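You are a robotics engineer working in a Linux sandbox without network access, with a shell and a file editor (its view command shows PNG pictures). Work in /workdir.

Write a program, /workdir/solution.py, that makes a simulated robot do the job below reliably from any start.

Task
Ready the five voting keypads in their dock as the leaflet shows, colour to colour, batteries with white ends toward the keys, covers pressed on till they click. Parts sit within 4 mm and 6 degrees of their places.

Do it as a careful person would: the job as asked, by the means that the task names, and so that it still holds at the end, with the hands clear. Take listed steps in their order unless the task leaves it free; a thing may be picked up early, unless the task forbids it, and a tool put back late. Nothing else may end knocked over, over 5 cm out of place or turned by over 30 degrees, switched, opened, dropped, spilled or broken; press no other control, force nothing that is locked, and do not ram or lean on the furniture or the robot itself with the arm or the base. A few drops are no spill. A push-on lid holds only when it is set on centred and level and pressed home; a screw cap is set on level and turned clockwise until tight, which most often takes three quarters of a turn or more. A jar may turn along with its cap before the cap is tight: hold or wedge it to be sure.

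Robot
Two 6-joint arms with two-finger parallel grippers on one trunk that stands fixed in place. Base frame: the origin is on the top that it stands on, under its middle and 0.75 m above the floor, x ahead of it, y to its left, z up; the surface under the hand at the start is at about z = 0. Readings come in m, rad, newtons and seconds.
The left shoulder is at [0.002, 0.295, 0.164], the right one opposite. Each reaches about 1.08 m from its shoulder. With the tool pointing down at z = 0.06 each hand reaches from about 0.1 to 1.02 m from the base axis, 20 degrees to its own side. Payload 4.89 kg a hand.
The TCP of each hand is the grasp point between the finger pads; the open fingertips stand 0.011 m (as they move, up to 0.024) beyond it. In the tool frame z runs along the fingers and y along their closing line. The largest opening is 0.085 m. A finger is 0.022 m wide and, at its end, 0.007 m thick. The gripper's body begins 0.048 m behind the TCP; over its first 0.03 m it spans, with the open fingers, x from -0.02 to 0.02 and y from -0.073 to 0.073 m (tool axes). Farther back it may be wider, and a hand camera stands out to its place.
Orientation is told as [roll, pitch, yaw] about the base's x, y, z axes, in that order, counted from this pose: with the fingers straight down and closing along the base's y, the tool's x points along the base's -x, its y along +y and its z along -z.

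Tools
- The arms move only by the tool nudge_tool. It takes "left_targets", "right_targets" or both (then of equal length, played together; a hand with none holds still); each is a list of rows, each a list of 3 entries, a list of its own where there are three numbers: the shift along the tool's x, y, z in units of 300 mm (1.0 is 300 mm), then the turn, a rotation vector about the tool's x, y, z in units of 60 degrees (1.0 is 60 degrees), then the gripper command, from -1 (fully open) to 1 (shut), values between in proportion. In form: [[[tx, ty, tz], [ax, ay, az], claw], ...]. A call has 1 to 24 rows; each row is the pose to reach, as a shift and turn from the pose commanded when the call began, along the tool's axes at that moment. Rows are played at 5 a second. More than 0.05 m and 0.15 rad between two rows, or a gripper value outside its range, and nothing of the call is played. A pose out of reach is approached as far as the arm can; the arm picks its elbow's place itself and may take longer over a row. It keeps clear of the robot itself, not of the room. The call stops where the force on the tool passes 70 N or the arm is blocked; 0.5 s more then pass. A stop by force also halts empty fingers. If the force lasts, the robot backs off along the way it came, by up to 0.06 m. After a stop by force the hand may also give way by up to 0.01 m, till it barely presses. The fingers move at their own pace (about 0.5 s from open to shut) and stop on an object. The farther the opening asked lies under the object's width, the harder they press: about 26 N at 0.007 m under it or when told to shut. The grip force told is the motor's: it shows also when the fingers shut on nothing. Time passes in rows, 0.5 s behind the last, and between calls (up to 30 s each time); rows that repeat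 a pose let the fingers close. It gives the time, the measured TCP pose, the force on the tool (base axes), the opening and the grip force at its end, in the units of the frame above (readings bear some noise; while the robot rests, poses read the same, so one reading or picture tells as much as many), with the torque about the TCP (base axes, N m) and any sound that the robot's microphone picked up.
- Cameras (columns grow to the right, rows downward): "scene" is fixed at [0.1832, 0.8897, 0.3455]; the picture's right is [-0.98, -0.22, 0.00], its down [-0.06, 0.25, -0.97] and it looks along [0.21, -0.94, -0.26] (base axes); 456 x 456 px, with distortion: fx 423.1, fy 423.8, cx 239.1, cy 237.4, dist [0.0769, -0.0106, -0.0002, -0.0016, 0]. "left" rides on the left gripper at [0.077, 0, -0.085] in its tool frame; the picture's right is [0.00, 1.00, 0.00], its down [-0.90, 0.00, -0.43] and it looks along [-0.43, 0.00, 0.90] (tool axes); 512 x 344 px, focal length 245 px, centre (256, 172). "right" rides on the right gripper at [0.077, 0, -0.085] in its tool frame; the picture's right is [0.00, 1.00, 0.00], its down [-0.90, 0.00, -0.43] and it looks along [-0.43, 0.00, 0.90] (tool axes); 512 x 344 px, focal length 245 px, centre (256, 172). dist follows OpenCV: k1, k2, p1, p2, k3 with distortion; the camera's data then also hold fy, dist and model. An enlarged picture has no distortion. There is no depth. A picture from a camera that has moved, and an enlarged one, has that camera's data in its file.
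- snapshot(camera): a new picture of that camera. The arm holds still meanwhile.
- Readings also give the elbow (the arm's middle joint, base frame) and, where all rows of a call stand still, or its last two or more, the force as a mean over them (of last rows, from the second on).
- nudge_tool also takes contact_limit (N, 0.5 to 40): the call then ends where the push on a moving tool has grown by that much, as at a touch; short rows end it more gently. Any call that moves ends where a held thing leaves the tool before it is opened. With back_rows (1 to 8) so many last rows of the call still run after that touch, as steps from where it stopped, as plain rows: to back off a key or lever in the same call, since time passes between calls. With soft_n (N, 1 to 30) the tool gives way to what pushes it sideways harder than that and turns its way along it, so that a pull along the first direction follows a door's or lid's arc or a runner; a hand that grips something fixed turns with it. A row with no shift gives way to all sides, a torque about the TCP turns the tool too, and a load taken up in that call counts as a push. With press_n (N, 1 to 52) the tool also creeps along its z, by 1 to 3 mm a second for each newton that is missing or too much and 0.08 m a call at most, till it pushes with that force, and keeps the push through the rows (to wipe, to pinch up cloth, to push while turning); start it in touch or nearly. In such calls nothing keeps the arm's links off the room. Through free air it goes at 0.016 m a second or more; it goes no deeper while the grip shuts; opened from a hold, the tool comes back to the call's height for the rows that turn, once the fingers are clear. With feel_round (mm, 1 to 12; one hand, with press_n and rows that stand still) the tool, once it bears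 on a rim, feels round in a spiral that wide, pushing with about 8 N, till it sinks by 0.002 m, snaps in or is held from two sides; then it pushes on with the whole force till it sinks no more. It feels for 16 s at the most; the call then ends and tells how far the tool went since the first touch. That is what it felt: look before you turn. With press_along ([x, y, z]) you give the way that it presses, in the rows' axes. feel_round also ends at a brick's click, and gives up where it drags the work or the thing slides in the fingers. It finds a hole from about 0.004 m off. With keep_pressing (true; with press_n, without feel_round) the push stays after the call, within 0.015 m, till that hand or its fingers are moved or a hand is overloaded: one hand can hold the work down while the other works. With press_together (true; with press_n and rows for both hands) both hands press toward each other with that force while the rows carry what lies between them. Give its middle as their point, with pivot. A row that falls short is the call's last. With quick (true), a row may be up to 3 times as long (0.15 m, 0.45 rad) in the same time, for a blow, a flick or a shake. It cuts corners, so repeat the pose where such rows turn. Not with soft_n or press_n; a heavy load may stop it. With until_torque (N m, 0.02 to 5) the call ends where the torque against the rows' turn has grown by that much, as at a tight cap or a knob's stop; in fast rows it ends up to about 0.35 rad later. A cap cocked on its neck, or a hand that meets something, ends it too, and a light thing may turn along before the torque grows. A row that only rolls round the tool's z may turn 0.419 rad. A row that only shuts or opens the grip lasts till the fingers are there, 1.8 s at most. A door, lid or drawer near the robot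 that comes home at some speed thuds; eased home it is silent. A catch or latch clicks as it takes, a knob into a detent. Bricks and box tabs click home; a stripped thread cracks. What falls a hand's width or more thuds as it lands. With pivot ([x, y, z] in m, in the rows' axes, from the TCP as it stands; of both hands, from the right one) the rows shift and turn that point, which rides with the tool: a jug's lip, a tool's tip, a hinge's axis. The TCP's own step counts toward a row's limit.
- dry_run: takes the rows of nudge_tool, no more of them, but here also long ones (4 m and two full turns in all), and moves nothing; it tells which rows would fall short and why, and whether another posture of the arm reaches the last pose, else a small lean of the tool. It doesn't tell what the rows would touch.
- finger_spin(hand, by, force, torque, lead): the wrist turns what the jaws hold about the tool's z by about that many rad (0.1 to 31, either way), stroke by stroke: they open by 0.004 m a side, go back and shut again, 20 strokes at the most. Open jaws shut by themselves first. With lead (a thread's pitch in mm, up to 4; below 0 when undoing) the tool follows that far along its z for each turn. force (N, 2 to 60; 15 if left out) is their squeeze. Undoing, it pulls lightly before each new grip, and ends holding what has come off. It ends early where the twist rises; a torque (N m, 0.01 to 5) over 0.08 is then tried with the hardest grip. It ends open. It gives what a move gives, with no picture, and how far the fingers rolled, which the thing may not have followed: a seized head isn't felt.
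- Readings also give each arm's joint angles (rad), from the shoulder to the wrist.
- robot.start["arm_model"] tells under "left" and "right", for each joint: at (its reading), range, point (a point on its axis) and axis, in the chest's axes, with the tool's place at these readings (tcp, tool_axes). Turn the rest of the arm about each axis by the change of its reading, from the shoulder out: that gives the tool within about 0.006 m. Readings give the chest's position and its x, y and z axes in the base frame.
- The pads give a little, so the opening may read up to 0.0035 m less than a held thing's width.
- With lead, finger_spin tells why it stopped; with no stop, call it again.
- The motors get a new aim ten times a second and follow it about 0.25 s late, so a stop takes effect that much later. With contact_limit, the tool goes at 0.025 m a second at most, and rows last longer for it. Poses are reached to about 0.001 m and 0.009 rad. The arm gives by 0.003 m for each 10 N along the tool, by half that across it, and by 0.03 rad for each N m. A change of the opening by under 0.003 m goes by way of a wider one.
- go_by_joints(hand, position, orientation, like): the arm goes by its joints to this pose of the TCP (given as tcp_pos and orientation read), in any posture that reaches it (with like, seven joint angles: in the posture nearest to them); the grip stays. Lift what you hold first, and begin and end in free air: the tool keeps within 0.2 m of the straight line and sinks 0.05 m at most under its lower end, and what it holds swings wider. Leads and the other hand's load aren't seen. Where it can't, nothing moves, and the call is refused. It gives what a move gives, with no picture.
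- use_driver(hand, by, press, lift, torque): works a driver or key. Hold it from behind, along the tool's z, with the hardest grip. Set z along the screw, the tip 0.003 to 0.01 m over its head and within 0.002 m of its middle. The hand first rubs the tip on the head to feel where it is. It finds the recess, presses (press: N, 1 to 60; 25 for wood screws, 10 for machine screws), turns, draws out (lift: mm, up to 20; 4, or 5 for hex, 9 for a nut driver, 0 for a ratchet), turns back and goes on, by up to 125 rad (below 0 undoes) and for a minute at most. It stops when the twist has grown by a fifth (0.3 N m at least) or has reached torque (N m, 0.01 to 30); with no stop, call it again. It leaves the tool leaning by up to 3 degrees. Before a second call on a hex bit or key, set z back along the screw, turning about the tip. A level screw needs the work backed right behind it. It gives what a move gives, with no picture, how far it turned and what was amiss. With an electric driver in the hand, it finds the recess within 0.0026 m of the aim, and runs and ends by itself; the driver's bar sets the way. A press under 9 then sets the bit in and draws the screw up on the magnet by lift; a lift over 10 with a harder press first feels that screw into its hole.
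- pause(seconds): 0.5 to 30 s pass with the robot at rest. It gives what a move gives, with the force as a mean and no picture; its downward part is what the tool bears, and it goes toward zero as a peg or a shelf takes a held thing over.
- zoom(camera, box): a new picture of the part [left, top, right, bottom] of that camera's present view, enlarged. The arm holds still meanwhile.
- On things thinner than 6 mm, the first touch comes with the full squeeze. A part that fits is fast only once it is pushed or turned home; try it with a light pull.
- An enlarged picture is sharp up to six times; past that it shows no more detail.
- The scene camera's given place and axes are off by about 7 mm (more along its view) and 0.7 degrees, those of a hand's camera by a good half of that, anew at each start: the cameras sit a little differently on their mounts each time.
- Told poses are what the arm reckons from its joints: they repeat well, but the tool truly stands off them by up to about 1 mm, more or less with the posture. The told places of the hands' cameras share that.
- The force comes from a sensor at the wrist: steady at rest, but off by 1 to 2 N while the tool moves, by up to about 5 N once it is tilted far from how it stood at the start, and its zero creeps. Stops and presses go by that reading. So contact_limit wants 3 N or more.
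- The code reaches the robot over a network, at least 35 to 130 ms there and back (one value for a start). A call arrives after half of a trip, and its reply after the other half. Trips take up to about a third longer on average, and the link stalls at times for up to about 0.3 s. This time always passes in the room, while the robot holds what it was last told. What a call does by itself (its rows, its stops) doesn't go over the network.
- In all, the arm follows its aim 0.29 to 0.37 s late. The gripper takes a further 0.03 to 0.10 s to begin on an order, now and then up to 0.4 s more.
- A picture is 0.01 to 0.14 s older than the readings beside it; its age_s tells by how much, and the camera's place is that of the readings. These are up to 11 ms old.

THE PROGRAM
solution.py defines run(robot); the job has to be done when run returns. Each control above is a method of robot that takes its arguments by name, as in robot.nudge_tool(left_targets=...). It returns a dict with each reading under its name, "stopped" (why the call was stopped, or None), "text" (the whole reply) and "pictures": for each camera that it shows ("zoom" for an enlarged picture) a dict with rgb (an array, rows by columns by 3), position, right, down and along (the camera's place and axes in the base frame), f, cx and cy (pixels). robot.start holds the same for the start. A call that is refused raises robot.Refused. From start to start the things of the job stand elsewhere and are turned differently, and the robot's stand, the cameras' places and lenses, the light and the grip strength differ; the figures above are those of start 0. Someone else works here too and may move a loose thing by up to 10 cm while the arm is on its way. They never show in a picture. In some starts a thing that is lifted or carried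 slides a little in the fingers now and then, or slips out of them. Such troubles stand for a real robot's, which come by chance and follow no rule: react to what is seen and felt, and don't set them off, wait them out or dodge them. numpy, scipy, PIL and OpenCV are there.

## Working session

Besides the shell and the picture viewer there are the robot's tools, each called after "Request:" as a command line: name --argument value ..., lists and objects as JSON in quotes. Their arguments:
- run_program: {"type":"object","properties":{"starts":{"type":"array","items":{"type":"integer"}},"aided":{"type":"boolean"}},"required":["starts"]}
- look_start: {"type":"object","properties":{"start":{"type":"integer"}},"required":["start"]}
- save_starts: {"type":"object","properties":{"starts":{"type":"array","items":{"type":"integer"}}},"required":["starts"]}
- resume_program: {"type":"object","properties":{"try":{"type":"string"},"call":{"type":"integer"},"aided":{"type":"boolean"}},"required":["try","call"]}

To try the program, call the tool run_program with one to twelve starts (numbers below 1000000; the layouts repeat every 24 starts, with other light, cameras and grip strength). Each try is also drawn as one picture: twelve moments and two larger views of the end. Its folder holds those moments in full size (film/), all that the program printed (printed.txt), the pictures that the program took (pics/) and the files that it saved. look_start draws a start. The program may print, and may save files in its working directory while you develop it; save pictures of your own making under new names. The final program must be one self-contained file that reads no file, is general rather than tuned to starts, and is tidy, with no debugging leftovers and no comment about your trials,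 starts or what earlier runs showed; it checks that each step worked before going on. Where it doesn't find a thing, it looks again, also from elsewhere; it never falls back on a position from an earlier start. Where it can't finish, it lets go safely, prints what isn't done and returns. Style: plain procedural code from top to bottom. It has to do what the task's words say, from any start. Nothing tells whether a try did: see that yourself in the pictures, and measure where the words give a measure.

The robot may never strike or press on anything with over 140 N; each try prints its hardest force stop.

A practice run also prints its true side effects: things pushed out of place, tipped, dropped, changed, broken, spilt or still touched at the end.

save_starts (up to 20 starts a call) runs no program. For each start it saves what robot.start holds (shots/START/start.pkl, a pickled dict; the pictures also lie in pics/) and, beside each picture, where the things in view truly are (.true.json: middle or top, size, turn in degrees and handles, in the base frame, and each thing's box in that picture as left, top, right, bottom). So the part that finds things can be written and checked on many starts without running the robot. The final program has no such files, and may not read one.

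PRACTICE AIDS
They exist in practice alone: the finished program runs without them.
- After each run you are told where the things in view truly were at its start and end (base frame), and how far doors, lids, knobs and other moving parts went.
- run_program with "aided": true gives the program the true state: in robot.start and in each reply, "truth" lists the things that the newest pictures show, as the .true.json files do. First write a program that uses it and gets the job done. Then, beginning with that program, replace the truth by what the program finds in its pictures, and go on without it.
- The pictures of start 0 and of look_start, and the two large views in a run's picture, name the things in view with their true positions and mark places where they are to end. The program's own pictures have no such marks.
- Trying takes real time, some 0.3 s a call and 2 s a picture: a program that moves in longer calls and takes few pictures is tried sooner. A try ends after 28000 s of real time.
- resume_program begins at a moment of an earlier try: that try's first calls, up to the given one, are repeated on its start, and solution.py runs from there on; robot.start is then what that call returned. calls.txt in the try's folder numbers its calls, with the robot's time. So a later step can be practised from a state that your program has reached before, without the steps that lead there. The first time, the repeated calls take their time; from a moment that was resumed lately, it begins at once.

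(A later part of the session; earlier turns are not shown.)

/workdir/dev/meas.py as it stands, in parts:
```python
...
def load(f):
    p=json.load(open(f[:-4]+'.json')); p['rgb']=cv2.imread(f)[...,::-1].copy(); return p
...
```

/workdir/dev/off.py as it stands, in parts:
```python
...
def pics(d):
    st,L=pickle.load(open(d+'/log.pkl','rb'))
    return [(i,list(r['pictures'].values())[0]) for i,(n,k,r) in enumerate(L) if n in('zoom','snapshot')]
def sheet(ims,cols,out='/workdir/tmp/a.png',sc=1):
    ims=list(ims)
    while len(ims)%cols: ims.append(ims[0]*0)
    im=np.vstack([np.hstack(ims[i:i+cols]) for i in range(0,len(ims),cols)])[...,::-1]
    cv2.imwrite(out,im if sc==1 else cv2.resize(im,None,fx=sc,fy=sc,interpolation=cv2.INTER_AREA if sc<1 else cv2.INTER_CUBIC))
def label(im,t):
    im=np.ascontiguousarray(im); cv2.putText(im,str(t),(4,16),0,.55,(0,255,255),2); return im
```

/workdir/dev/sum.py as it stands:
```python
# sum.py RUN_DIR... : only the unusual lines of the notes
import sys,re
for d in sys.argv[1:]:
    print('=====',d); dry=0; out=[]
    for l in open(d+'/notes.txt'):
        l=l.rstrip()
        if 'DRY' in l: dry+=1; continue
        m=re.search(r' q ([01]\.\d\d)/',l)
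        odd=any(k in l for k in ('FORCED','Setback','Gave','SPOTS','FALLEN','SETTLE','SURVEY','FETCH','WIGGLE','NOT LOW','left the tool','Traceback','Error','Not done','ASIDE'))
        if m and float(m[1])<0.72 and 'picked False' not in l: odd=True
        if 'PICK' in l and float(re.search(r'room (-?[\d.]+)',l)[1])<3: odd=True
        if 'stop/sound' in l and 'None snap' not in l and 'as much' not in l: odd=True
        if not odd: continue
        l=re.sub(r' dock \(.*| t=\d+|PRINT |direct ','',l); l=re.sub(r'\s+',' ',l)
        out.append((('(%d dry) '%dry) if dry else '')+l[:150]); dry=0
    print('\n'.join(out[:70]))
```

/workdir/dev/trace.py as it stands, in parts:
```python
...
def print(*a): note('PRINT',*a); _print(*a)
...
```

Request:
run_program --starts '[96,102,103,107,109,113,116,117,99,100,101,104]'

```text
start 96: the program ran to its end; ended at 806 s after 504 calls; force stops 0; side effects: none; picture: runs/018_start96/film.png
truly, at the start (base frame, m): keypad dock middle [0.445, 0.02, 0.009], turned 96.0 degrees; voting keypad middle [0.465, 0.318, 0.021], turned -89.0 degrees; voting keypad middle [0.252, 0.14, 0.013], turned -51.0 degrees; voting keypad middle [0.537, 0.32, 0.021], turned -89.0 degrees; voting keypad middle [0.321, 0.314, 0.021], turned -89.0 degrees; voting keypad middle [0.393, 0.316, 0.021], turned -89.0 degrees; battery middle [0.274, -0.115, 0.007], turned -72.0 degrees; battery middle [0.259, -0.4, 0.015], turned 177.0 degrees; battery cover middle [0.264, -0.325, 0.013], turned -161.0 degrees; battery middle [0.434, -0.364, 0.015], turned -87.0 degrees; battery middle [0.326, -0.377, 0.015], turned 100.0 degrees; battery cover middle [0.604, -0.509, 0.005], turned -54.0 degrees; battery middle [0.54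, -0.232, 0.015], turned -90.0 degrees; battery cover middle [0.646, -0.388, 0.005], turned 10.0 degrees; battery middle [0.502, -0.309, 0.015], turned 61.0 degrees; battery middle [0.575, -0.297, 0.015], turned -126.0 degrees
truly, at the end (base frame, m): keypad dock middle [0.446, 0.02, 0.009], turned 96.0 degrees; voting keypad middle [0.455, -0.127, 0.021], turned -173.0 degrees; voting keypad middle [0.447, -0.054, 0.021], turned -174.0 degrees; voting keypad middle [0.439, 0.02, 0.021], turned -174.0 degrees; voting keypad middle [0.43, 0.093, 0.021], turned -174.0 degrees; voting keypad middle [0.422, 0.167, 0.021], turned -174.0 degrees; battery middle [0.49, -0.133, 0.02], turned -173.0 degrees; battery cover middle [0.489, -0.124, 0.029], turned 6.0 degrees; battery cover middle [0.481, -0.051, 0.029], turned 6.0 degrees; battery middle [0.457, 0.162, 0.02], turned -174.0 degrees; battery cover middle [0.473, 0.024, 0.029], turned -173.0 degrees; battery middle [0.488, -0.114, 0.02], turned -174.0 degrees; battery cover middle [0.464, 0.096, 0.029], turned -174.0 degrees; battery middle [0.463, 0.106, 0.02], turned -173.0 degrees; battery cover middle [0.456, 0.171, 0.029], turned 6.0 degrees; battery board middle [0.408, -0.31, 0.006], turned -90.0 degrees
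Setback: the orange keypad was not gripped.
All five keypads are ready in their dock.
real 965 s, calls 504

start 102: the program ran to its end; ended at 710 s after 441 calls; force stops 0; side effects: none; picture: runs/018_start102/film.png
truly, at the start (base frame, m): keypad dock middle [0.339, 0.118, 0.009], turned -95.0 degrees; voting keypad middle [0.48, 0.415, 0.021], turned -90.0 degrees; voting keypad middle [0.233, 0.484, 0.021], turned -57.0 degrees; voting keypad middle [0.552, 0.415, 0.021], turned -90.0 degrees; voting keypad middle [0.336, 0.415, 0.021], turned -90.0 degrees; voting keypad middle [0.408, 0.415, 0.021], turned -90.0 degrees; battery middle [0.15, 0.166, 0.007], turned 155.0 degrees; battery middle [0.514, -0.052, 0.007], turned -175.0 degrees; battery middle [0.498, 0.148, 0.007], turned -98.0 degrees; battery middle [0.524, -0.239, 0.015], turned 4.0 degrees; battery cover middle [0.496, -0.008, 0.005], turned 74.0 degrees; battery middle [0.582, -0.026, 0.007], turned 173.0 degrees; battery middle [0.517, -0.344, 0.012], turned 115.0 degrees; battery cover middle [0.393, -0.405, 0.005], turned 175.0 degrees; battery middle [0.259, -0.281, 0.015], turned -63.0 degrees; battery middle [0.148, 0.042, 0.007], turned -171.0 degrees
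truly, at the end (base frame, m): keypad dock middle [0.339, 0.118, 0.009], turned -95.0 degrees; voting keypad middle [0.359, 0.265, 0.021], turned -5.0 degrees; voting keypad middle [0.353, 0.191, 0.021], turned -5.0 degrees; voting keypad middle [0.347, 0.118, 0.021], turned -4.0 degrees; voting keypad middle [0.34, 0.044, 0.021], turned -5.0 degrees; voting keypad middle [0.335, -0.03, 0.021], turned -5.0 degrees; battery cover middle [0.325, 0.268, 0.029], turned 176.0 degrees; battery middle [0.314, 0.13, 0.02], turned -5.0 degrees; battery cover middle [0.319, 0.194, 0.029], turned -4.0 degrees; battery middle [0.302, -0.018, 0.02], turned -4.0 degrees; battery middle [0.307, 0.057, 0.02], turned -4.0 degrees; battery cover middle [0.313, 0.12, 0.029], turned -4.0 degrees; battery middle [0.305, 0.038, 0.02], turned -5.0 degrees; battery cover middle [0.306, 0.047, 0.029], turned -4.0 degrees; battery cover middle [0.301, -0.027, 0.029], turned -5.0 degrees; battery board middle [0.408, -0.21, 0.006], turned -90.0 degrees
All five keypads are ready in their dock.
real 855 s, calls 441

start 103: the program ran to its end; ended at 690 s after 428 calls; force stops 0; side effects: none; picture: runs/018_start103/film.png
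truly, at the start (base frame, m): keypad dock middle [0.344, 0.084, 0.009], turned -90.0 degrees; voting keypad middle [0.48, 0.365, 0.021], turned -90.0 degrees; voting keypad middle [0.12, 0.157, 0.013], turned -78.0 degrees; voting keypad middle [0.552, 0.365, 0.021], turned -90.0 degrees; voting keypad middle [0.525, 0.114, 0.013], turned -115.0 degrees; voting keypad middle [0.408, 0.365, 0.021], turned -90.0 degrees; battery middle [0.528, 0.0, 0.007], turned 40.0 degrees; battery middle [0.097, -0.24, 0.007], turned -72.0 degrees; battery cover middle [0.498, -0.451, 0.005], turned -81.0 degrees; battery middle [0.128, -0.171, 0.007], turned -176.0 degrees; battery middle [0.644, -0.163, 0.007], turned 6.0 degrees; battery cover middle [0.332, -0.484, 0.005], turned -88.0 degrees; battery middle [0.293, -0.349, 0.015], turned 15.0 degrees; battery middle [0.237, -0.164, 0.015], turned -81.0 degrees; battery cover middle [0.65, -0.243, 0.005], turned -11.0 degrees; battery middle [0.351, -0.308, 0.015], turned 6.0 degrees
truly, at the end (base frame, m): keypad dock middle [0.344, 0.084, 0.009], turned -90.0 degrees; voting keypad middle [0.351, 0.232, 0.021], turned 0.0 degrees; voting keypad middle [0.351, 0.158, 0.021], turned 0.0 degrees; voting keypad middle [0.351, 0.084, 0.021], turned 0.0 degrees; voting keypad middle [0.352, 0.01, 0.021], turned 0.0 degrees; voting keypad middle [0.352, -0.064, 0.021], turned 0.0 degrees; battery middle [0.317, 0.093, 0.02], turned -1.0 degrees; battery cover middle [0.317, 0.232, 0.029], turned 180.0 degrees; battery cover middle [0.317, 0.158, 0.029], turned -180.0 degrees; battery middle [0.318, 0.001, 0.02], turned 0.0 degrees; battery cover middle [0.317, 0.084, 0.029], turned 180.0 degrees; battery cover middle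 [0.318, 0.01, 0.029], turned 0.0 degrees; battery middle [0.318, 0.02, 0.02], turned 0.0 degrees; battery cover middle [0.318, -0.064, 0.029], turned 0.0 degrees; battery board middle [0.408, -0.26, 0.006], turned -90.0 degrees; keypad board middle [0.408, 0.365, 0.004], turned -90.0 degrees
All five keypads are ready in their dock.
real 819 s, calls 428

start 107: the program ran to its end; ended at 693 s after 471 calls; force stops 0; side effects: none; picture: runs/018_start107/film.png
truly, at the start (base frame, m): keypad dock middle [0.285, 0.022, 0.009], turned -90.0 degrees; voting keypad middle [0.496, 0.295, 0.021], turned 71.0 degrees; voting keypad middle [0.067, 0.133, 0.013], turned 122.0 degrees; voting keypad middle [0.473, 0.157, 0.013], turned -175.0 degrees; voting keypad middle [0.294, 0.318, 0.021], turned -89.0 degrees; voting keypad middle [0.366, 0.319, 0.021], turned -89.0 degrees; battery middle [0.158, 0.04, 0.007], turned -64.0 degrees; battery middle [0.116, -0.07, 0.007], turned 102.0 degrees; battery cover middle [0.28, -0.43, 0.012], turned -173.0 degrees; battery middle [0.431, -0.059, 0.007], turned 54.0 degrees; battery middle [0.548, -0.317, 0.012], turned 168.0 degrees; battery cover middle [0.602, -0.397, 0.005], turned 4.0 degrees; battery middle [0.398, -0.244, 0.015], turned 77.0 degrees; battery middle [0.117, -0.181, 0.007], turned 16.0 degrees; battery cover middle [0.528, -0.508, 0.005], turned 134.0 degrees; battery middle [0.207, -0.402, 0.015], turned -24.0 degrees
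truly, at the end (base frame, m): keypad dock middle [0.285, 0.022, 0.009], turned -90.0 degrees; voting keypad middle [0.292, 0.17, 0.021], turned 0.0 degrees; voting keypad middle [0.292, 0.096, 0.021], turned 0.0 degrees; voting keypad middle [0.292, 0.022, 0.021], turned 0.0 degrees; voting keypad middle [0.292, -0.052, 0.021], turned 0.0 degrees; voting keypad middle [0.292, -0.127, 0.021], turned 0.0 degrees; battery middle [0.258, -0.043, 0.02], turned 0.0 degrees; battery cover middle [0.258, 0.17, 0.029], turned 180.0 degrees; battery middle [0.258, 0.032, 0.02], turned 0.0 degrees; battery middle [0.258, -0.061, 0.02], turned 0.0 degrees; battery cover middle [0.258, 0.096, 0.029], turned 0.0 degrees; battery middle [0.258, 0.087, 0.02], turned 0.0 degrees; battery cover middle [0.258, 0.022, 0.029], turned 0.0 degrees; battery cover middle [0.258, -0.052, 0.029], turned 180.0 degrees; battery cover middle [0.258, -0.127, 0.029], turned 0.0 degrees; battery board middle [0.358, -0.31, 0.006], turned -90.0 degrees
All five keypads are ready in their dock.
real 822 s, calls 471

start 109: the program ran to its end; ended at 998 s after 601 calls; force stops 0; side effects: none; picture: runs/018_start109/film.png
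truly, at the start (base frame, m): keypad dock middle [0.35, 0.075, 0.009], turned -89.0 degrees; voting keypad middle [0.561, 0.337, 0.021], turned -95.0 degrees; voting keypad middle [0.223, 0.412, 0.02], turned 80.0 degrees; voting keypad middle [0.522, 0.15, 0.013], turned -105.0 degrees; voting keypad middle [0.159, 0.205, 0.013], turned 61.0 degrees; voting keypad middle [0.361, 0.351, 0.021], turned -142.0 degrees; battery middle [0.579, -0.008, 0.007], turned -172.0 degrees; battery middle [0.381, -0.215, 0.015], turned 103.0 degrees; battery cover middle [0.227, -0.404, 0.005], turned 164.0 degrees; battery middle [0.22, -0.293, 0.013], turned -170.0 degrees; battery middle [0.584, -0.166, 0.015], turned 77.0 degrees; battery cover middle [0.57, -0.297, 0.013], turned 96.0 degrees; battery middle [0.538, -0.09, 0.007], turned -106.0 degrees; battery middle [0.2, -0.197, 0.007], turned 123.0 degrees; battery cover middle [0.408, -0.334, 0.013], turned -90.0 degrees; battery middle [0.487, -0.185, 0.015], turned 140.0 degrees
truly, at the end (base frame, m): keypad dock middle [0.35, 0.075, 0.009], turned -89.0 degrees; voting keypad middle [0.355, 0.223, 0.021], turned 1.0 degrees; voting keypad middle [0.223, 0.412, 0.02], turned 80.0 degrees; voting keypad middle [0.358, 0.076, 0.021], turned 1.0 degrees; voting keypad middle [0.359, 0.002, 0.021], turned 1.0 degrees; voting keypad middle [0.36, -0.073, 0.021], turned 1.0 degrees; battery middle [0.323, 0.084, 0.02], turned 1.0 degrees; battery cover middle [0.321, 0.222, 0.029], turned 1.0 degrees; battery middle [0.584, -0.166, 0.015], turned 77.0 degrees; battery cover middle [0.57, -0.297, 0.013], turned 96.0 degrees; battery middle [0.321, 0.232, 0.02], turned 1.0 degrees; battery cover middle [0.324,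 0.075, 0.029], turned -179.0 degrees; battery middle [0.324, 0.065, 0.02], turned 2.0 degrees; battery cover middle [0.325, 0.001, 0.029], turned 1.0 degrees; battery middle [0.321, 0.213, 0.02], turned 0.0 degrees; battery cover middle [0.326, -0.073, 0.029], turned -179.0 degrees
Setback: the battery is not where it was.
Not done: keypad for the yellow bay, battery for the yellow bay, battery for the yellow bay, cover for the yellow bay.
real 1231 s, calls 601

start 113: the program ran to its end; ended at 775 s after 483 calls; force stops 0; side effects: none; picture: runs/018_start113/film.png
truly, at the start (base frame, m): keypad dock middle [0.34, -0.03, 0.009], turned -90.0 degrees; voting keypad middle [0.472, 0.271, 0.021], turned -89.0 degrees; voting keypad middle [0.591, 0.241, 0.02], turned -4.0 degrees; voting keypad middle [0.328, 0.269, 0.021], turned -89.0 degrees; voting keypad middle [0.53, 0.113, 0.013], turned -171.0 degrees; battery middle [0.138, -0.296, 0.007], turned 171.0 degrees; battery middle [0.488, -0.006, 0.007], turned 68.0 degrees; battery cover middle [0.264, -0.317, 0.013], turned 88.0 degrees; battery middle [0.326, -0.527, 0.007], turned -178.0 degrees; battery cover middle [0.63, -0.517, 0.005], turned -166.0 degrees; battery middle [0.628, -0.318, 0.007], turned -114.0 degrees; battery middle [0.188, -0.176, 0.007], turned 124.0 degrees; battery cover middle [0.408, -0.434, 0.013], turned -90.0 degrees; battery middle [0.452, -0.285, 0.015], turned -10.0 degrees; battery middle [0.512, -0.14, 0.007], turned -21.0 degrees; battery cover middle [0.223, -0.468, 0.011], turned 48.0 degrees
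truly, at the end (base frame, m): keypad dock middle [0.34, -0.03, 0.009], turned -90.0 degrees; voting keypad middle [0.348, 0.118, 0.021], turned 0.0 degrees; voting keypad middle [0.348, 0.045, 0.021], turned 0.0 degrees; voting keypad middle [0.348, -0.029, 0.021], turned 0.0 degrees; voting keypad middle [0.347, -0.105, 0.021], turned 0.0 degrees; voting keypad middle [0.348, -0.178, 0.021], turned 0.0 degrees; battery middle [0.314, -0.02, 0.02], turned 0.0 degrees; battery middle [0.313, -0.095, 0.02], turned -1.0 degrees; battery cover middle [0.314, 0.045, 0.029], turned -180.0 degrees; battery cover middle [0.314, -0.029, 0.029], turned -180.0 degrees; battery middle [0.314, 0.035, 0.02], turned -1.0 degrees; battery middle [0.314, -0.168, 0.02], turned 1.0 degrees; battery cover middle [0.313, -0.105, 0.029], turned 0.0 degrees; battery middle [0.313, -0.114, 0.02], turned 0.0 degrees; battery cover middle [0.314, -0.178, 0.029], turned 0.0 degrees; battery board middle [0.408, -0.36, 0.006], turned -90.0 degrees
All five keypads are ready in their dock.
real 938 s, calls 483

start 116: the program ran to its end; ended at 844 s after 516 calls; force stops 0; side effects: none; picture: runs/018_start116/film.png
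truly, at the start (base frame, m): keypad dock middle [0.34, 0.07, 0.009], turned -90.0 degrees; voting keypad middle [0.515, 0.184, 0.013], turned -55.0 degrees; voting keypad middle [0.222, 0.431, 0.02], turned -162.0 degrees; voting keypad middle [0.489, 0.321, 0.021], turned 8.0 degrees; voting keypad middle [0.336, 0.365, 0.021], turned -90.0 degrees; voting keypad middle [0.152, 0.21, 0.013], turned 131.0 degrees; battery middle [0.31, -0.334, 0.015], turned 90.0 degrees; battery middle [0.362, -0.348, 0.015], turned -167.0 degrees; battery cover middle [0.145, -0.14, 0.005], turned 9.0 degrees; battery middle [0.564, -0.179, 0.015], turned -157.0 degrees; battery middle [0.432, -0.473, 0.007], turned 112.0 degrees; battery cover middle [0.508, -0.326, 0.013], turned -162.0 degrees; battery middle [0.476, -0.088, 0.007], turned 127.0 degrees; battery middle [0.499, -0.174, 0.015], turned 16.0 degrees; battery cover middle [0.649, -0.187, 0.005], turned 162.0 degrees; battery middle [0.656, -0.325, 0.007], turned 28.0 degrees
truly, at the end (base frame, m): keypad dock middle [0.34, 0.07, 0.009], turned -90.0 degrees; voting keypad middle [0.348, 0.218, 0.021], turned 0.0 degrees; voting keypad middle [0.348, 0.144, 0.021], turned 0.0 degrees; voting keypad middle [0.348, 0.07, 0.021], turned 0.0 degrees; voting keypad middle [0.348, -0.005, 0.021], turned 0.0 degrees; voting keypad middle [0.347, -0.078, 0.021], turned 0.0 degrees; battery middle [0.314, -0.014, 0.02], turned 0.0 degrees; battery middle [0.314, 0.08, 0.02], turned 0.0 degrees; battery middle [0.314, 0.061, 0.02], turned 0.0 degrees; battery cover middle [0.314, 0.07, 0.029], turned 0.0 degrees; battery middle [0.314, 0.005, 0.02], turned 0.0 degrees; battery cover middle [0.314, -0.005, 0.029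], turned 180.0 degrees; battery middle [0.314, 0.154, 0.02], turned -1.0 degrees; battery cover middle [0.313, -0.078, 0.029], turned 0.0 degrees; battery board middle [0.408, -0.26, 0.006], turned -90.0 degrees; keypad board middle [0.408, 0.365, 0.004], turned -90.0 degrees
Setback: the battery is not where it was.
Setback: the orange cover did not click in.
All five keypads are ready in their dock.
real 1017 s, calls 516

start 117: the program ran to its end; ended at 945 s after 557 calls; force stops 1, the hardest at 70 N; side effects: none; picture: runs/018_start117/film.png
truly, at the start (base frame, m): keypad dock middle [0.306, 0.056, 0.009], turned -179.0 degrees; voting keypad middle [0.479, 0.264, 0.021], turned -93.0 degrees; voting keypad middle [0.22, 0.314, 0.021], turned -4.0 degrees; voting keypad middle [0.553, 0.206, 0.021], turned 79.0 degrees; voting keypad middle [0.335, 0.271, 0.021], turned -93.0 degrees; voting keypad middle [0.407, 0.267, 0.021], turned -93.0 degrees; battery middle [0.366, -0.142, 0.007], turned -164.0 degrees; battery middle [0.401, -0.178, 0.007], turned 177.0 degrees; battery cover middle [0.269, -0.362, 0.013], turned 101.0 degrees; battery middle [0.193, -0.147, 0.007], turned 147.0 degrees; battery middle [0.507, -0.078, 0.007], turned 37.0 degrees; battery cover middle [0.65, -0.276, 0.005], turned 69.0 degrees; battery middle [0.597, -0.417, 0.007], turned 97.0 degrees; battery middle [0.528, -0.177, 0.007], turned 155.0 degrees; battery cover middle [0.085, -0.271, 0.005], turned 42.0 degrees; battery middle [0.286, -0.274, 0.015], turned -151.0 degrees
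truly, at the end (base frame, m): keypad dock middle [0.306, 0.056, 0.009], turned -179.0 degrees; voting keypad middle [0.454, 0.05, 0.021], turned -89.0 degrees; voting keypad middle [0.38, 0.05, 0.021], turned -89.0 degrees; voting keypad middle [0.306, 0.049, 0.021], turned -89.0 degrees; voting keypad middle [0.232, 0.049, 0.021], turned -89.0 degrees; voting keypad middle [0.157, 0.048, 0.021], turned -89.0 degrees; battery middle [0.148, 0.082, 0.02], turned -89.0 degrees; battery cover middle [0.453, 0.084, 0.029], turned -90.0 degrees; battery cover middle [0.379, 0.084, 0.029], turned -90.0 degrees; battery cover middle [0.306, 0.083, 0.029], turned -90.0 degrees; battery middle [0.166, 0.082, 0.02], turned -89.0 degrees; battery cover middle [0.231, 0.083, 0.029], turned -89.0 degrees; battery cover middle [0.157, 0.082, 0.029], turned -89.0 degrees; keypad board middle [0.407, 0.267, 0.004], turned -93.0 degrees
Setback: the battery was not gripped.
Setback: the battery was not gripped.
Setback: the battery was not gripped.
Setback: the battery is not where it was.
All five keypads are ready in their dock.
real 1153 s, calls 557

start 99: the program ran to its end; ended at 816 s after 475 calls; force stops 0; side effects: none; picture: runs/018_start99/film.png
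truly, at the start (base frame, m): keypad dock middle [0.34, 0.07, 0.009], turned -90.0 degrees; voting keypad middle [0.525, 0.097, 0.013], turned -126.0 degrees; voting keypad middle [0.145, 0.244, 0.013], turned 84.0 degrees; voting keypad middle [0.535, 0.301, 0.022], turned -82.0 degrees; voting keypad middle [0.32, 0.368, 0.021], turned -88.0 degrees; voting keypad middle [0.391, 0.371, 0.021], turned -88.0 degrees; battery middle [0.578, -0.117, 0.007], turned -155.0 degrees; battery middle [0.189, 0.089, 0.007], turned -77.0 degrees; battery cover middle [0.336, -0.334, 0.013], turned -90.0 degrees; battery middle [0.655, -0.177, 0.007], turned -170.0 degrees; battery middle [0.443, -0.181, 0.015], turned -157.0 degrees; battery cover middle [0.557, -0.188, 0.013], turned -108.0 degrees; battery middle [0.583, -0.039, 0.007], turned -161.0 degrees; battery middle [0.475, -0.28, 0.015], turned 101.0 degrees; battery cover middle [0.408, -0.334, 0.013], turned -90.0 degrees; battery middle [0.359, -0.21, 0.015], turned -1.0 degrees
truly, at the end (base frame, m): keypad dock middle [0.34, 0.07, 0.009], turned -90.0 degrees; voting keypad middle [0.348, 0.218, 0.021], turned 0.0 degrees; voting keypad middle [0.347, 0.145, 0.021], turned 0.0 degrees; voting keypad middle [0.347, 0.071, 0.021], turned 0.0 degrees; voting keypad middle [0.348, -0.004, 0.021], turned 0.0 degrees; voting keypad middle [0.347, -0.078, 0.021], turned 0.0 degrees; battery middle [0.313, 0.061, 0.02], turned 0.0 degrees; battery cover middle [0.314, 0.218, 0.029], turned -180.0 degrees; battery middle [0.313, 0.135, 0.02], turned 0.0 degrees; battery cover middle [0.313, 0.145, 0.029], turned -180.0 degrees; battery middle [0.314, 0.006, 0.02], turned -1.0 degrees; battery middle [0.314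, 0.208, 0.02], turned 0.0 degrees; battery cover middle [0.313, 0.071, 0.029], turned 180.0 degrees; battery middle [0.313, -0.068, 0.02], turned 0.0 degrees; battery cover middle [0.314, -0.004, 0.029], turned 0.0 degrees; battery middle [0.313, 0.08, 0.02], turned 0.0 degrees
Setback: the blue keypad slipped out.
All five keypads are ready in their dock.
real 991 s, calls 475

start 100: the program ran to its end; ended at 681 s after 441 calls; force stops 0; side effects: none; picture: runs/018_start100/film.png
truly, at the start (base frame, m): keypad dock middle [0.34, 0.07, 0.009], turned -90.0 degrees; voting keypad middle [0.48, 0.365, 0.021], turned -90.0 degrees; voting keypad middle [0.164, 0.196, 0.013], turned 82.0 degrees; voting keypad middle [0.519, 0.21, 0.013], turned 23.0 degrees; voting keypad middle [0.336, 0.365, 0.021], turned -90.0 degrees; voting keypad middle [0.408, 0.365, 0.021], turned -90.0 degrees; battery middle [0.531, -0.448, 0.007], turned 34.0 degrees; battery middle [0.181, 0.091, 0.007], turned 180.0 degrees; battery cover middle [0.419, -0.465, 0.005], turned 176.0 degrees; battery middle [0.651, -0.3, 0.007], turned 55.0 degrees; battery middle [0.311, -0.299, 0.015], turned -81.0 degrees; battery cover middle [0.599, -0.215, 0.011], turned -67.0 degrees; battery middle [0.573, -0.305, 0.015], turned -39.0 degrees; battery middle [0.156, -0.037, 0.007], turned -14.0 degrees; battery cover middle [0.531, -0.084, 0.005], turned 28.0 degrees; battery middle [0.639, -0.381, 0.007], turned 50.0 degrees
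truly, at the end (base frame, m): keypad dock middle [0.34, 0.07, 0.009], turned -90.0 degrees; voting keypad middle [0.348, 0.218, 0.021], turned 0.0 degrees; voting keypad middle [0.348, 0.145, 0.021], turned 0.0 degrees; voting keypad middle [0.348, 0.069, 0.021], turned 0.0 degrees; voting keypad middle [0.347, -0.004, 0.021], turned 0.0 degrees; voting keypad middle [0.348, -0.078, 0.021], turned 0.0 degrees; battery middle [0.314, 0.154, 0.02], turned 0.0 degrees; battery cover middle [0.314, 0.218, 0.029], turned 0.0 degrees; battery cover middle [0.314, 0.145, 0.029], turned 179.0 degrees; battery cover middle [0.314, 0.069, 0.029], turned 0.0 degrees; battery middle [0.314, 0.228, 0.02], turned -1.0 degrees; battery cover middle [0.313, -0.004, 0.029], turned 180.0 degrees; battery middle [0.314, 0.135, 0.02], turned 0.0 degrees; battery cover middle [0.314, -0.079, 0.029], turned -180.0 degrees; keypad board middle [0.408, 0.365, 0.004], turned -90.0 degrees; keypad leaflet middle [0.754, 0.068, 0.133], turned -91.0 degrees
Setback: the yellow keypad is not where it was.
All five keypads are ready in their dock.
real 814 s, calls 441

start 101: the program ran to its end; ended at 136 s after 69 calls; force stops 0; side effects: yellow bin was pushed out of place; yellow bin is still touched; picture: runs/018_start101/film.png
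truly, at the start (base frame, m): keypad dock middle [0.34, 0.07, 0.009], turned -90.0 degrees; voting keypad middle [0.454, 0.369, 0.021], turned -84.0 degrees; voting keypad middle [0.254, 0.409, 0.021], turned -103.0 degrees; voting keypad middle [0.635, 0.357, 0.018], turned -24.0 degrees; voting keypad middle [0.337, 0.358, 0.021], turned -88.0 degrees; voting keypad middle [0.173, 0.194, 0.013], turned -78.0 degrees; battery middle [0.532, -0.132, 0.007], turned -175.0 degrees; battery middle [0.652, -0.284, 0.007], turned -169.0 degrees; battery cover middle [0.403, -0.326, 0.013], turned -14.0 degrees; battery middle [0.319, -0.299, 0.015], turned 24.0 degrees; battery middle [0.524, 0.123, 0.007], turned -158.0 degrees; battery cover middle [0.315, -0.454, 0.005], turned -98.0 degrees; battery middle [0.492, -0.072, 0.007], turned 80.0 degrees; battery middle [0.39, -0.444, 0.007], turned 59.0 degrees; battery cover middle [0.153, -0.211, 0.005], turned -81.0 degrees; battery middle [0.216, 0.003, 0.007], turned -68.0 degrees
truly, at the end (base frame, m): keypad dock middle [0.34, 0.07, 0.009], turned -90.0 degrees; voting keypad middle [0.454, 0.369, 0.021], turned -84.0 degrees; voting keypad middle [0.254, 0.409, 0.021], turned -103.0 degrees; voting keypad middle [0.635, 0.357, 0.018], turned -24.0 degrees; voting keypad middle [0.337, 0.358, 0.021], turned -88.0 degrees; voting keypad middle [0.173, 0.194, 0.013], turned -78.0 degrees; battery middle [0.532, -0.132, 0.007], turned -175.0 degrees; battery middle [0.652, -0.284, 0.007], turned -169.0 degrees; battery cover middle [0.403, -0.326, 0.013], turned -14.0 degrees; battery middle [0.319, -0.299, 0.015], turned 24.0 degrees; battery middle [0.524, 0.123, 0.007], turned -158.0 degrees; battery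 cover middle [0.315, -0.454, 0.005], turned -98.0 degrees; battery middle [0.492, -0.072, 0.007], turned 80.0 degrees; battery middle [0.39, -0.444, 0.007], turned 59.0 degrees; battery cover middle [0.153, -0.211, 0.005], turned -81.0 degrees; battery middle [0.216, 0.003, 0.007], turned -68.0 degrees
Gave up: the left arm was held up.
Not done: keypad for the red bay, keypad for the yellow bay, keypad for the green bay, keypad for the blue bay, keypad for the orange bay, battery for the red bay, battery for the yellow bay, battery for the green bay, battery for the blue bay, battery for the orange bay, battery for the red bay, battery for the yellow bay, battery for the green bay, battery for the blue bay, battery for the orange bay, cover for the red bay, cover for the yellow bay, cover for the green bay, cover for the blue bay, cover for the orange bay.
real 167 s, calls 69

start 104: the program ran to its end; ended at 859 s after 541 calls; force stops 0; side effects: none; picture: runs/018_start104/film.png
truly, at the start (base frame, m): keypad dock middle [0.343, 0.024, 0.009], turned -90.0 degrees; voting keypad middle [0.48, 0.315, 0.021], turned -90.0 degrees; voting keypad middle [0.296, 0.375, 0.021], turned -156.0 degrees; voting keypad middle [0.591, 0.319, 0.02], turned -42.0 degrees; voting keypad middle [0.159, 0.204, 0.013], turned 108.0 degrees; voting keypad middle [0.408, 0.315, 0.021], turned -90.0 degrees; battery middle [0.165, -0.033, 0.007], turned -37.0 degrees; battery cover middle [0.185, -0.238, 0.005], turned 136.0 degrees; battery middle [0.493, 0.093, 0.007], turned 126.0 degrees; battery middle [0.552, -0.043, 0.007], turned -89.0 degrees; battery cover middle [0.484, -0.446, 0.011], turned -116.0 degrees; battery middle [0.518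, -0.355, 0.015], turned -122.0 degrees; battery middle [0.558, -0.121, 0.007], turned -121.0 degrees; battery cover middle [0.327, -0.433, 0.012], turned 177.0 degrees; battery middle [0.602, -0.492, 0.007], turned 5.0 degrees; battery middle [0.174, -0.156, 0.007], turned 173.0 degrees
truly, at the end (base frame, m): keypad dock middle [0.343, 0.024, 0.009], turned -90.0 degrees; voting keypad middle [0.35, 0.172, 0.021], turned 0.0 degrees; voting keypad middle [0.35, 0.098, 0.021], turned 0.0 degrees; voting keypad middle [0.35, 0.023, 0.021], turned 0.0 degrees; voting keypad middle [0.351, -0.051, 0.021], turned 0.0 degrees; voting keypad middle [0.351, -0.124, 0.021], turned 0.0 degrees; battery cover middle [0.316, 0.172, 0.029], turned 0.0 degrees; battery middle [0.316, 0.033, 0.02], turned 0.0 degrees; battery middle [0.316, 0.107, 0.02], turned 0.0 degrees; battery cover middle [0.316, 0.098, 0.029], turned -180.0 degrees; battery middle [0.317, -0.042, 0.02], turned 0.0 degrees; battery cover middle [0.316, 0.023, 0.029], turned 0.0 degrees; battery cover middle [0.317, -0.051, 0.029], turned -179.0 degrees; battery middle [0.316, 0.014, 0.02], turned 0.0 degrees; battery cover middle [0.317, -0.124, 0.029], turned 0.0 degrees; keypad board middle [0.408, 0.315, 0.004], turned -90.0 degrees
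Setback: the green keypad slipped out.
Setback: the battery slipped out.
Setback: the battery slipped out.
All five keypads are ready in their dock.
real 1014 s, calls 541
```

```bash
cd /workdir && python3 dev/sum.py runs/018_start101 runs/018_start109 runs/018_start117 | cut -c1-170; tail -8 runs/018_start101/notes.txt | cut -c1-200
```

```text
===== runs/018_start101
[56] SPOTS keypad yellow [[375. 615. 20. ]
[60] FALLEN keypad yellow None q 0.03/60
[64] FALLEN keypad yellow None q 0.03/60
[68] FALLEN keypad yellow None q 0.12/60
[69] Gave up: the left arm was held up.
[69] Not done: keypad for the red bay, keypad for the yellow bay, keypad for the green bay, keypad for the blue bay, keypad for the orange bay, batter
===== runs/018_start109
[55] SPOTS keypad red [[559.24 348.16 20. ]]
[59] FALLEN keypad red ('(560.9 336.8 8.4|0.4 -0.1 -95.5)', '0.91') q 0.91/60
[59] SPOTS keypad orange [[ 229. -559. 20. ]
[72] FALLEN keypad orange None q 0.12/60
[77] FALLEN keypad orange None q 0.14/60
[81] FALLEN keypad orange None q 0.15/60
[87] FALLEN keypad orange None q 0.14/60
[138] PICK yellow keypad -> ('yellow', 0) right cost 15.6 room 7.0 FETCH (227.7 411.1 8.2|-11.2 -2.3 79.9) grip (-54.5 0.0 31.7|180.0 22.9 180.0)
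(1 dry) [145] PICK yellow keypad -> ('yellow', 0) right cost 14.7 room 7.0 FETCH (227.7 411.1 8.2|-11.2 -2.3 79.9) grip (-54.5 0.0 31.7|180.0 -22.9 -0.0)
(1 dry) [148] PICK yellow keypad -> ('yellow', 0) right cost 15.6 room 7.0 FETCH (227.7 411.1 8.2|-11.2 -2.3 79.9) grip (-56.9 0.0 31.6|180.0 34.4 180.0)
(1 dry) [150] PICK yellow keypad -> ('yellow', 0) right cost 15.9 room 7.0 FETCH (227.7 411.1 8.2|-11.2 -2.3 79.9) grip (-56.9 0.0 31.6|180.0 -34.4 -0.0)
(1 dry) [152] SURVEY 0
[170] SPOTS keypad yellow [[229.29 396.67 20. ]
[176] FALLEN keypad yellow ('(225.7 411.8 7.0|-10.9 -2.0 79.8)', '0.91') q 0.91/60
[176] SPOTS keypad orange [[ 299. -559. 20. ]
[189] FALLEN keypad orange None q 0.13/60
[195] FALLEN keypad orange None q 0.14/60
[201] FALLEN keypad orange None q 0.12/60
[207] FALLEN keypad orange None q 0.15/60
[207] PICK yellow keypad -> ('yellow', 0) right cost 14.4 room 7.0 FETCH fallen (225.7 411.8 7.0|-10.9 -2.0 79.8) grip (-54.5 0.0 31.7|180.0 22.9 180.
(1 dry) [210] PICK yellow keypad -> ('yellow', 0) right cost 14.7 room 7.0 FETCH fallen (225.7 411.8 7.0|-10.9 -2.0 79.8) grip (-54.5 0.0 31.7|180.0 -22.9 -0.
(1 dry) [213] PICK yellow keypad -> ('yellow', 0) right cost 15.6 room 7.0 FETCH fallen (225.7 411.8 7.0|-10.9 -2.0 79.8) grip (-56.9 0.0 31.6|180.0 34.4 180.
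(1 dry) [215] PICK yellow keypad -> ('yellow', 0) right cost 15.9 room 7.0 FETCH fallen (225.7 411.8 7.0|-10.9 -2.0 79.8) grip (-56.9 0.0 31.6|180.0 -34.4 -0.
(1 dry) [217] SURVEY -0.12
[235] SPOTS keypad yellow [[228.59 392.73 20. ]
[241] FALLEN keypad yellow ('(225.8 411.8 6.9|-10.9 -2.0 79.9)', '0.91') q 0.91/60
[241] SPOTS keypad orange [[ -61. -253. 20. ]
[249] FALLEN keypad orange None q 0.06/60
[256] FALLEN keypad orange None q 0.16/60
[261] FALLEN keypad orange ('(360.5 350.7 8.0|0.1 -0.0 -142.1)', '0.88') q 0.88/60
[277] PICK yellow keypad -> ('yellow', 0) right cost 15.6 room 7.0 FETCH fallen (225.8 411.8 6.9|-10.9 -2.0 79.9) grip (-54.5 0.0 31.7|180.0 22.9 180.
(1 dry) [285] PICK yellow keypad -> ('yellow', 0) right cost 14.7 room 7.0 FETCH fallen (225.8 411.8 6.9|-10.9 -2.0 79.9) grip (-54.5 0.0 31.7|180.0 -22.9 -0.
(1 dry) [288] PICK yellow keypad -> ('yellow', 0) right cost 15.6 room 7.0 FETCH fallen (225.8 411.8 6.9|-10.9 -2.0 79.9) grip (-56.9 0.0 31.6|180.0 34.4 180.
(1 dry) [290] PICK yellow keypad -> ('yellow', 0) right cost 15.9 room 7.0 FETCH fallen (225.8 411.8 6.9|-10.9 -2.0 79.9) grip (-56.9 0.0 31.6|180.0 -34.4 -0.
(1 dry) [292] SURVEY 0.12
[313] SPOTS keypad yellow [[ 228.01 400.96 20. ]
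[319] FALLEN keypad yellow ('(225.7 411.6 7.1|-11.1 -2.0 79.9)', '0.87') q 0.87/60
[343] Setback: the battery is not where it was.
[346] SPOTS battery teal [[ 204.77 -201.89 20. ]]
[352] FALLEN battery teal ('(200.9 -196.8 0.5|-0.0 2.0 122.9)', '0.92') q 0.94/60
[544] PICK red cover -> ('red', 0) left cost 8.7 room 7.0 FETCH (226.2 -404.3 0.3|1.4 0.1 163.4) grip (0.0 0.0 20.2|180.0 0.0 -90.0)
(1 dry) [552] PICK red cover -> ('red', 0) left cost 9.2 room 1.5 (226.2 -404.3 0.3|1.4 0.1 163.4) grip (19.0 0.0 23.4|180.0 0.0 180.0)
[555] PICK red cover -> ('red', 0) left cost 9.3 room 7.0 FETCH (227.3 -403.6 0.3|-0.1 -0.5 163.5) grip (0.0 0.0 20.2|180.0 0.0 90.0)
[567] ASIDE
(2 dry) [601] Not done: keypad for the yellow bay, battery for the yellow bay, battery for the yellow bay, cover for the yellow bay.
===== runs/018_start117
[138] WIGGLE 0.0015 [ 0.97 -0.09 8.6 ] [-1.2 0.6 3.3] tipz 20.8
(7 dry) [287] picked True [ 0.71 0.13 -0.03 0.14 -6.12 37.64] q 0.60/2 w 14.4
[300] PICK battery -> ('green', -1) right cost 9.2 room 4.7 FETCH (596.9 -416.2 -0.0|0.0 -1.4 100.6) grip (0.0 0.0 32.0|180.0 0.0 -90.0)
[308] Setback: the battery was not gripped.
[311] SPOTS battery teal [[ 595. -393. 20.]]
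[315] FALLEN battery teal ('(594.8 -387.0 0.1|-0.0 -1.9 95.7)', '0.83') q 0.83/60
[315] PICK battery -> ('green', -1) right cost 9.8 room 5.4 FETCH fallen (594.8 -387.0 0.1|-0.0 -1.9 95.7) grip (0.0 -5.0 32.0|180.0 0.0 -90.0)
[321] stop/sound: stopped in row 1 (right hand): the force on the tool passed its limit at 70 N (the readings are from after the stop); the commanded 
[323] Setback: the battery was not gripped.
[326] SPOTS battery teal [[ 593. -371. 20.]]
[330] FALLEN battery teal ('(595.1 -365.4 0.7|0.1 -1.1 93.6)', '0.75') q 0.79/60
[330] PICK battery -> ('green', -1) right cost 10.4 room 4.7 FETCH fallen (595.1 -365.4 0.7|0.1 -1.1 93.6) grip (0.0 -5.0 32.0|180.0 0.0 -90.0)
[338] Setback: the battery was not gripped.
[341] SPOTS battery teal [[ 593. -345. 20.]]
[345] FALLEN battery teal ('(595.3 -339.6 0.5|0.0 0.6 93.2)', '0.88') q 0.92/60
[345] PICK battery -> ('green', -1) right cost 10.1 room 3.7 FETCH fallen (595.3 -339.6 0.5|0.0 0.6 93.2) grip (0.0 -7.5 23.6|180.0 0.0 90.0)
[351] ASIDE
[373] PICK battery -> ('blue', -1) right cost 116.8 room -0.7 (379.0 -138.4 -0.0|-0.0 0.1 18.6) grip (7.0 0.0 26.8|180.0 0.0 180.0)
[375] Setback: the battery is not where it was.
[377] SPOTS battery teal [[ 407. -177. 20.]]
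[381] FALLEN battery teal ('(400.5 -178.0 -0.2|0.1 -3.4 177.3)', '0.83') q 0.85/60
[505] SURVEY 0
[523] SPOTS cover orange [[ 181. -653. 20. ]
[528] FALLEN cover orange None q 0.00/30
[533] FALLEN cover orange None q 0.02/30
[538] FALLEN cover orange ('(515.0 -445.2 9.0|-0.2 -2.8 -33.2)', '0.69') q 0.69/30
 [459.   589.    20.  ]
 [429.79 669.57  20.  ]
 [499.   665.    20.  ]]
[60]  FALLEN keypad yellow None q 0.03/60
[64]  FALLEN keypad yellow None q 0.03/60
[68]  FALLEN keypad yellow None q 0.12/60
[69] PRINT Gave up: the left arm was held up.
[69] PRINT Not done: keypad for the red bay, keypad for the yellow bay, keypad for the green bay, keypad for the blue bay, keypad for the orange bay, battery for the red bay, battery for the yellow ba
```

View /workdir/runs/018_start101/film.png

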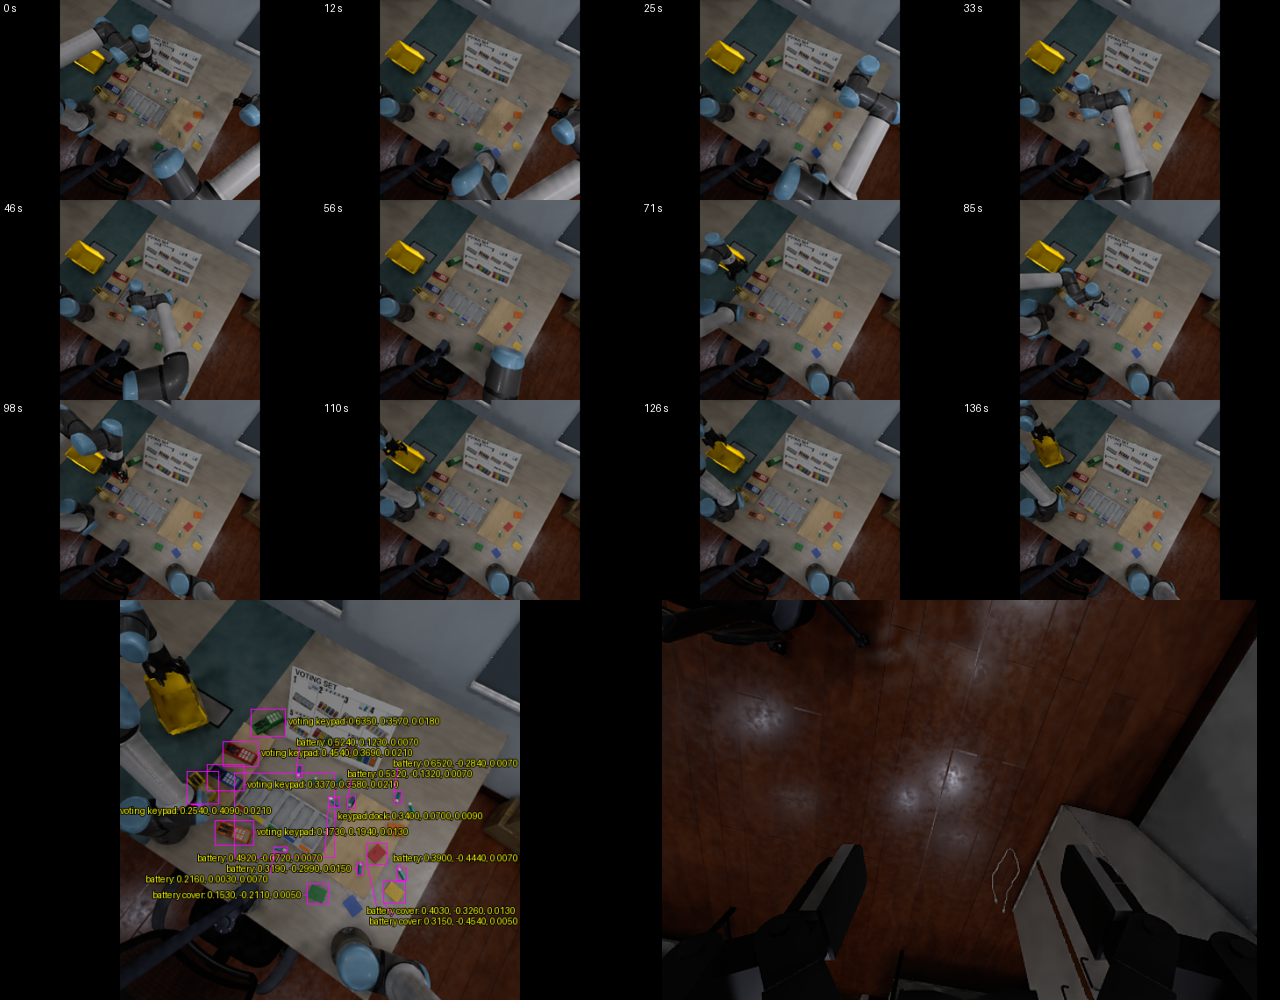

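```bash
cd /workdir && python3 - <<'EOF'
import json,glob,collections,cv2,numpy as np
for s in range(24):
    th={}
    for c in ['scene','left','right']:
        for t in json.load(open(f'shots/{s}/pics/000_{c}.true.json'))['things']:
            if not any(k in t['name'] for k in ('keypad','battery')): th[t['name']]=(t['centre'],t.get('size'))
    print(s,th)
ims=[]
for s in range(24):
    im=cv2.imread(f'shots/{s}/pics/000_scene.png'); im=cv2.resize(im,(300,300),interpolation=cv2.INTER_AREA); im=np.clip(im*(110/im.mean()),0,255).astype(np.uint8); cv2.putText(im,str(s),(4,18),0,.6,(0,255,255),2); ims.append(im)
cv2.imwrite('tmp/a.png',np.vstack([np.hstack(ims[i:i+6]) for i in range(0,24,6)]))
EOF
```

```text
0 {}
1 {}
2 {}
3 {}
4 {}
5 {}
6 {}
7 {}
8 {}
9 {}
10 {}
11 {}
12 {}
13 {}
14 {}
15 {}
16 {}
17 {}
18 {}
19 {}
20 {}
21 {}
22 {}
23 {}
```

View /workdir/tmp/a.png

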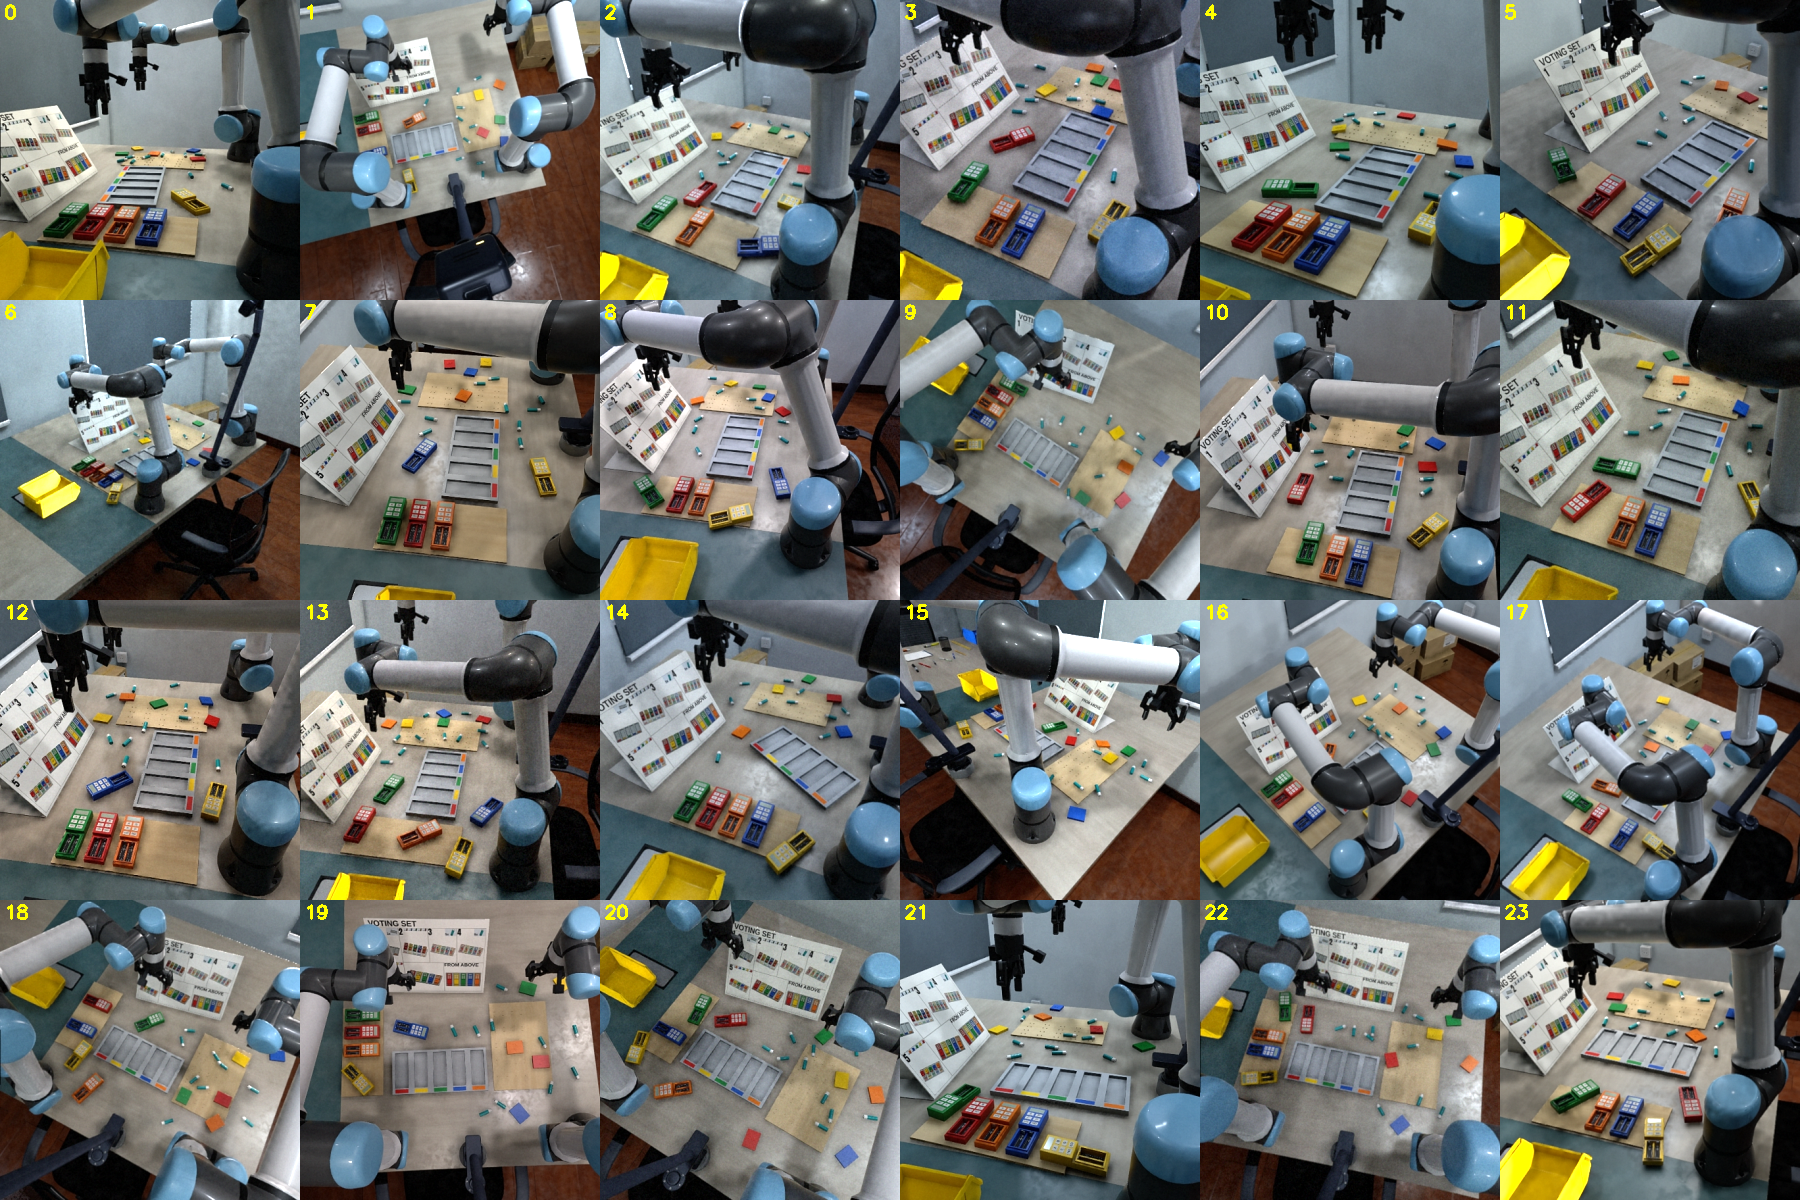

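```bash
cd /workdir && python3 - <<'EOF'
exec(open('/workdir/dev/off.py').read())
ims=[]
for d in ('runs/018_start101','runs/018_start109'):
    P=pics(d); print([i for i,p in P if i<60])
    for i,p in [x for x in P if 49<=x[0]<=55][-4:]:
        ims.append(label(np.clip(p['rgb']*(110/p['rgb'].mean()),0,255).astype(np.uint8),i))
sheet(ims,4,sc=0.9)
EOF
```

```text
[5, 7, 9, 10, 12, 13, 15, 17, 19, 21, 24, 27, 37, 40, 43, 45, 47, 49, 51, 52, 54, 55, 57, 59]
[5, 7, 9, 10, 12, 13, 15, 17, 19, 21, 24, 26, 36, 39, 42, 44, 46, 48, 50, 51, 53, 54, 56, 58]
```

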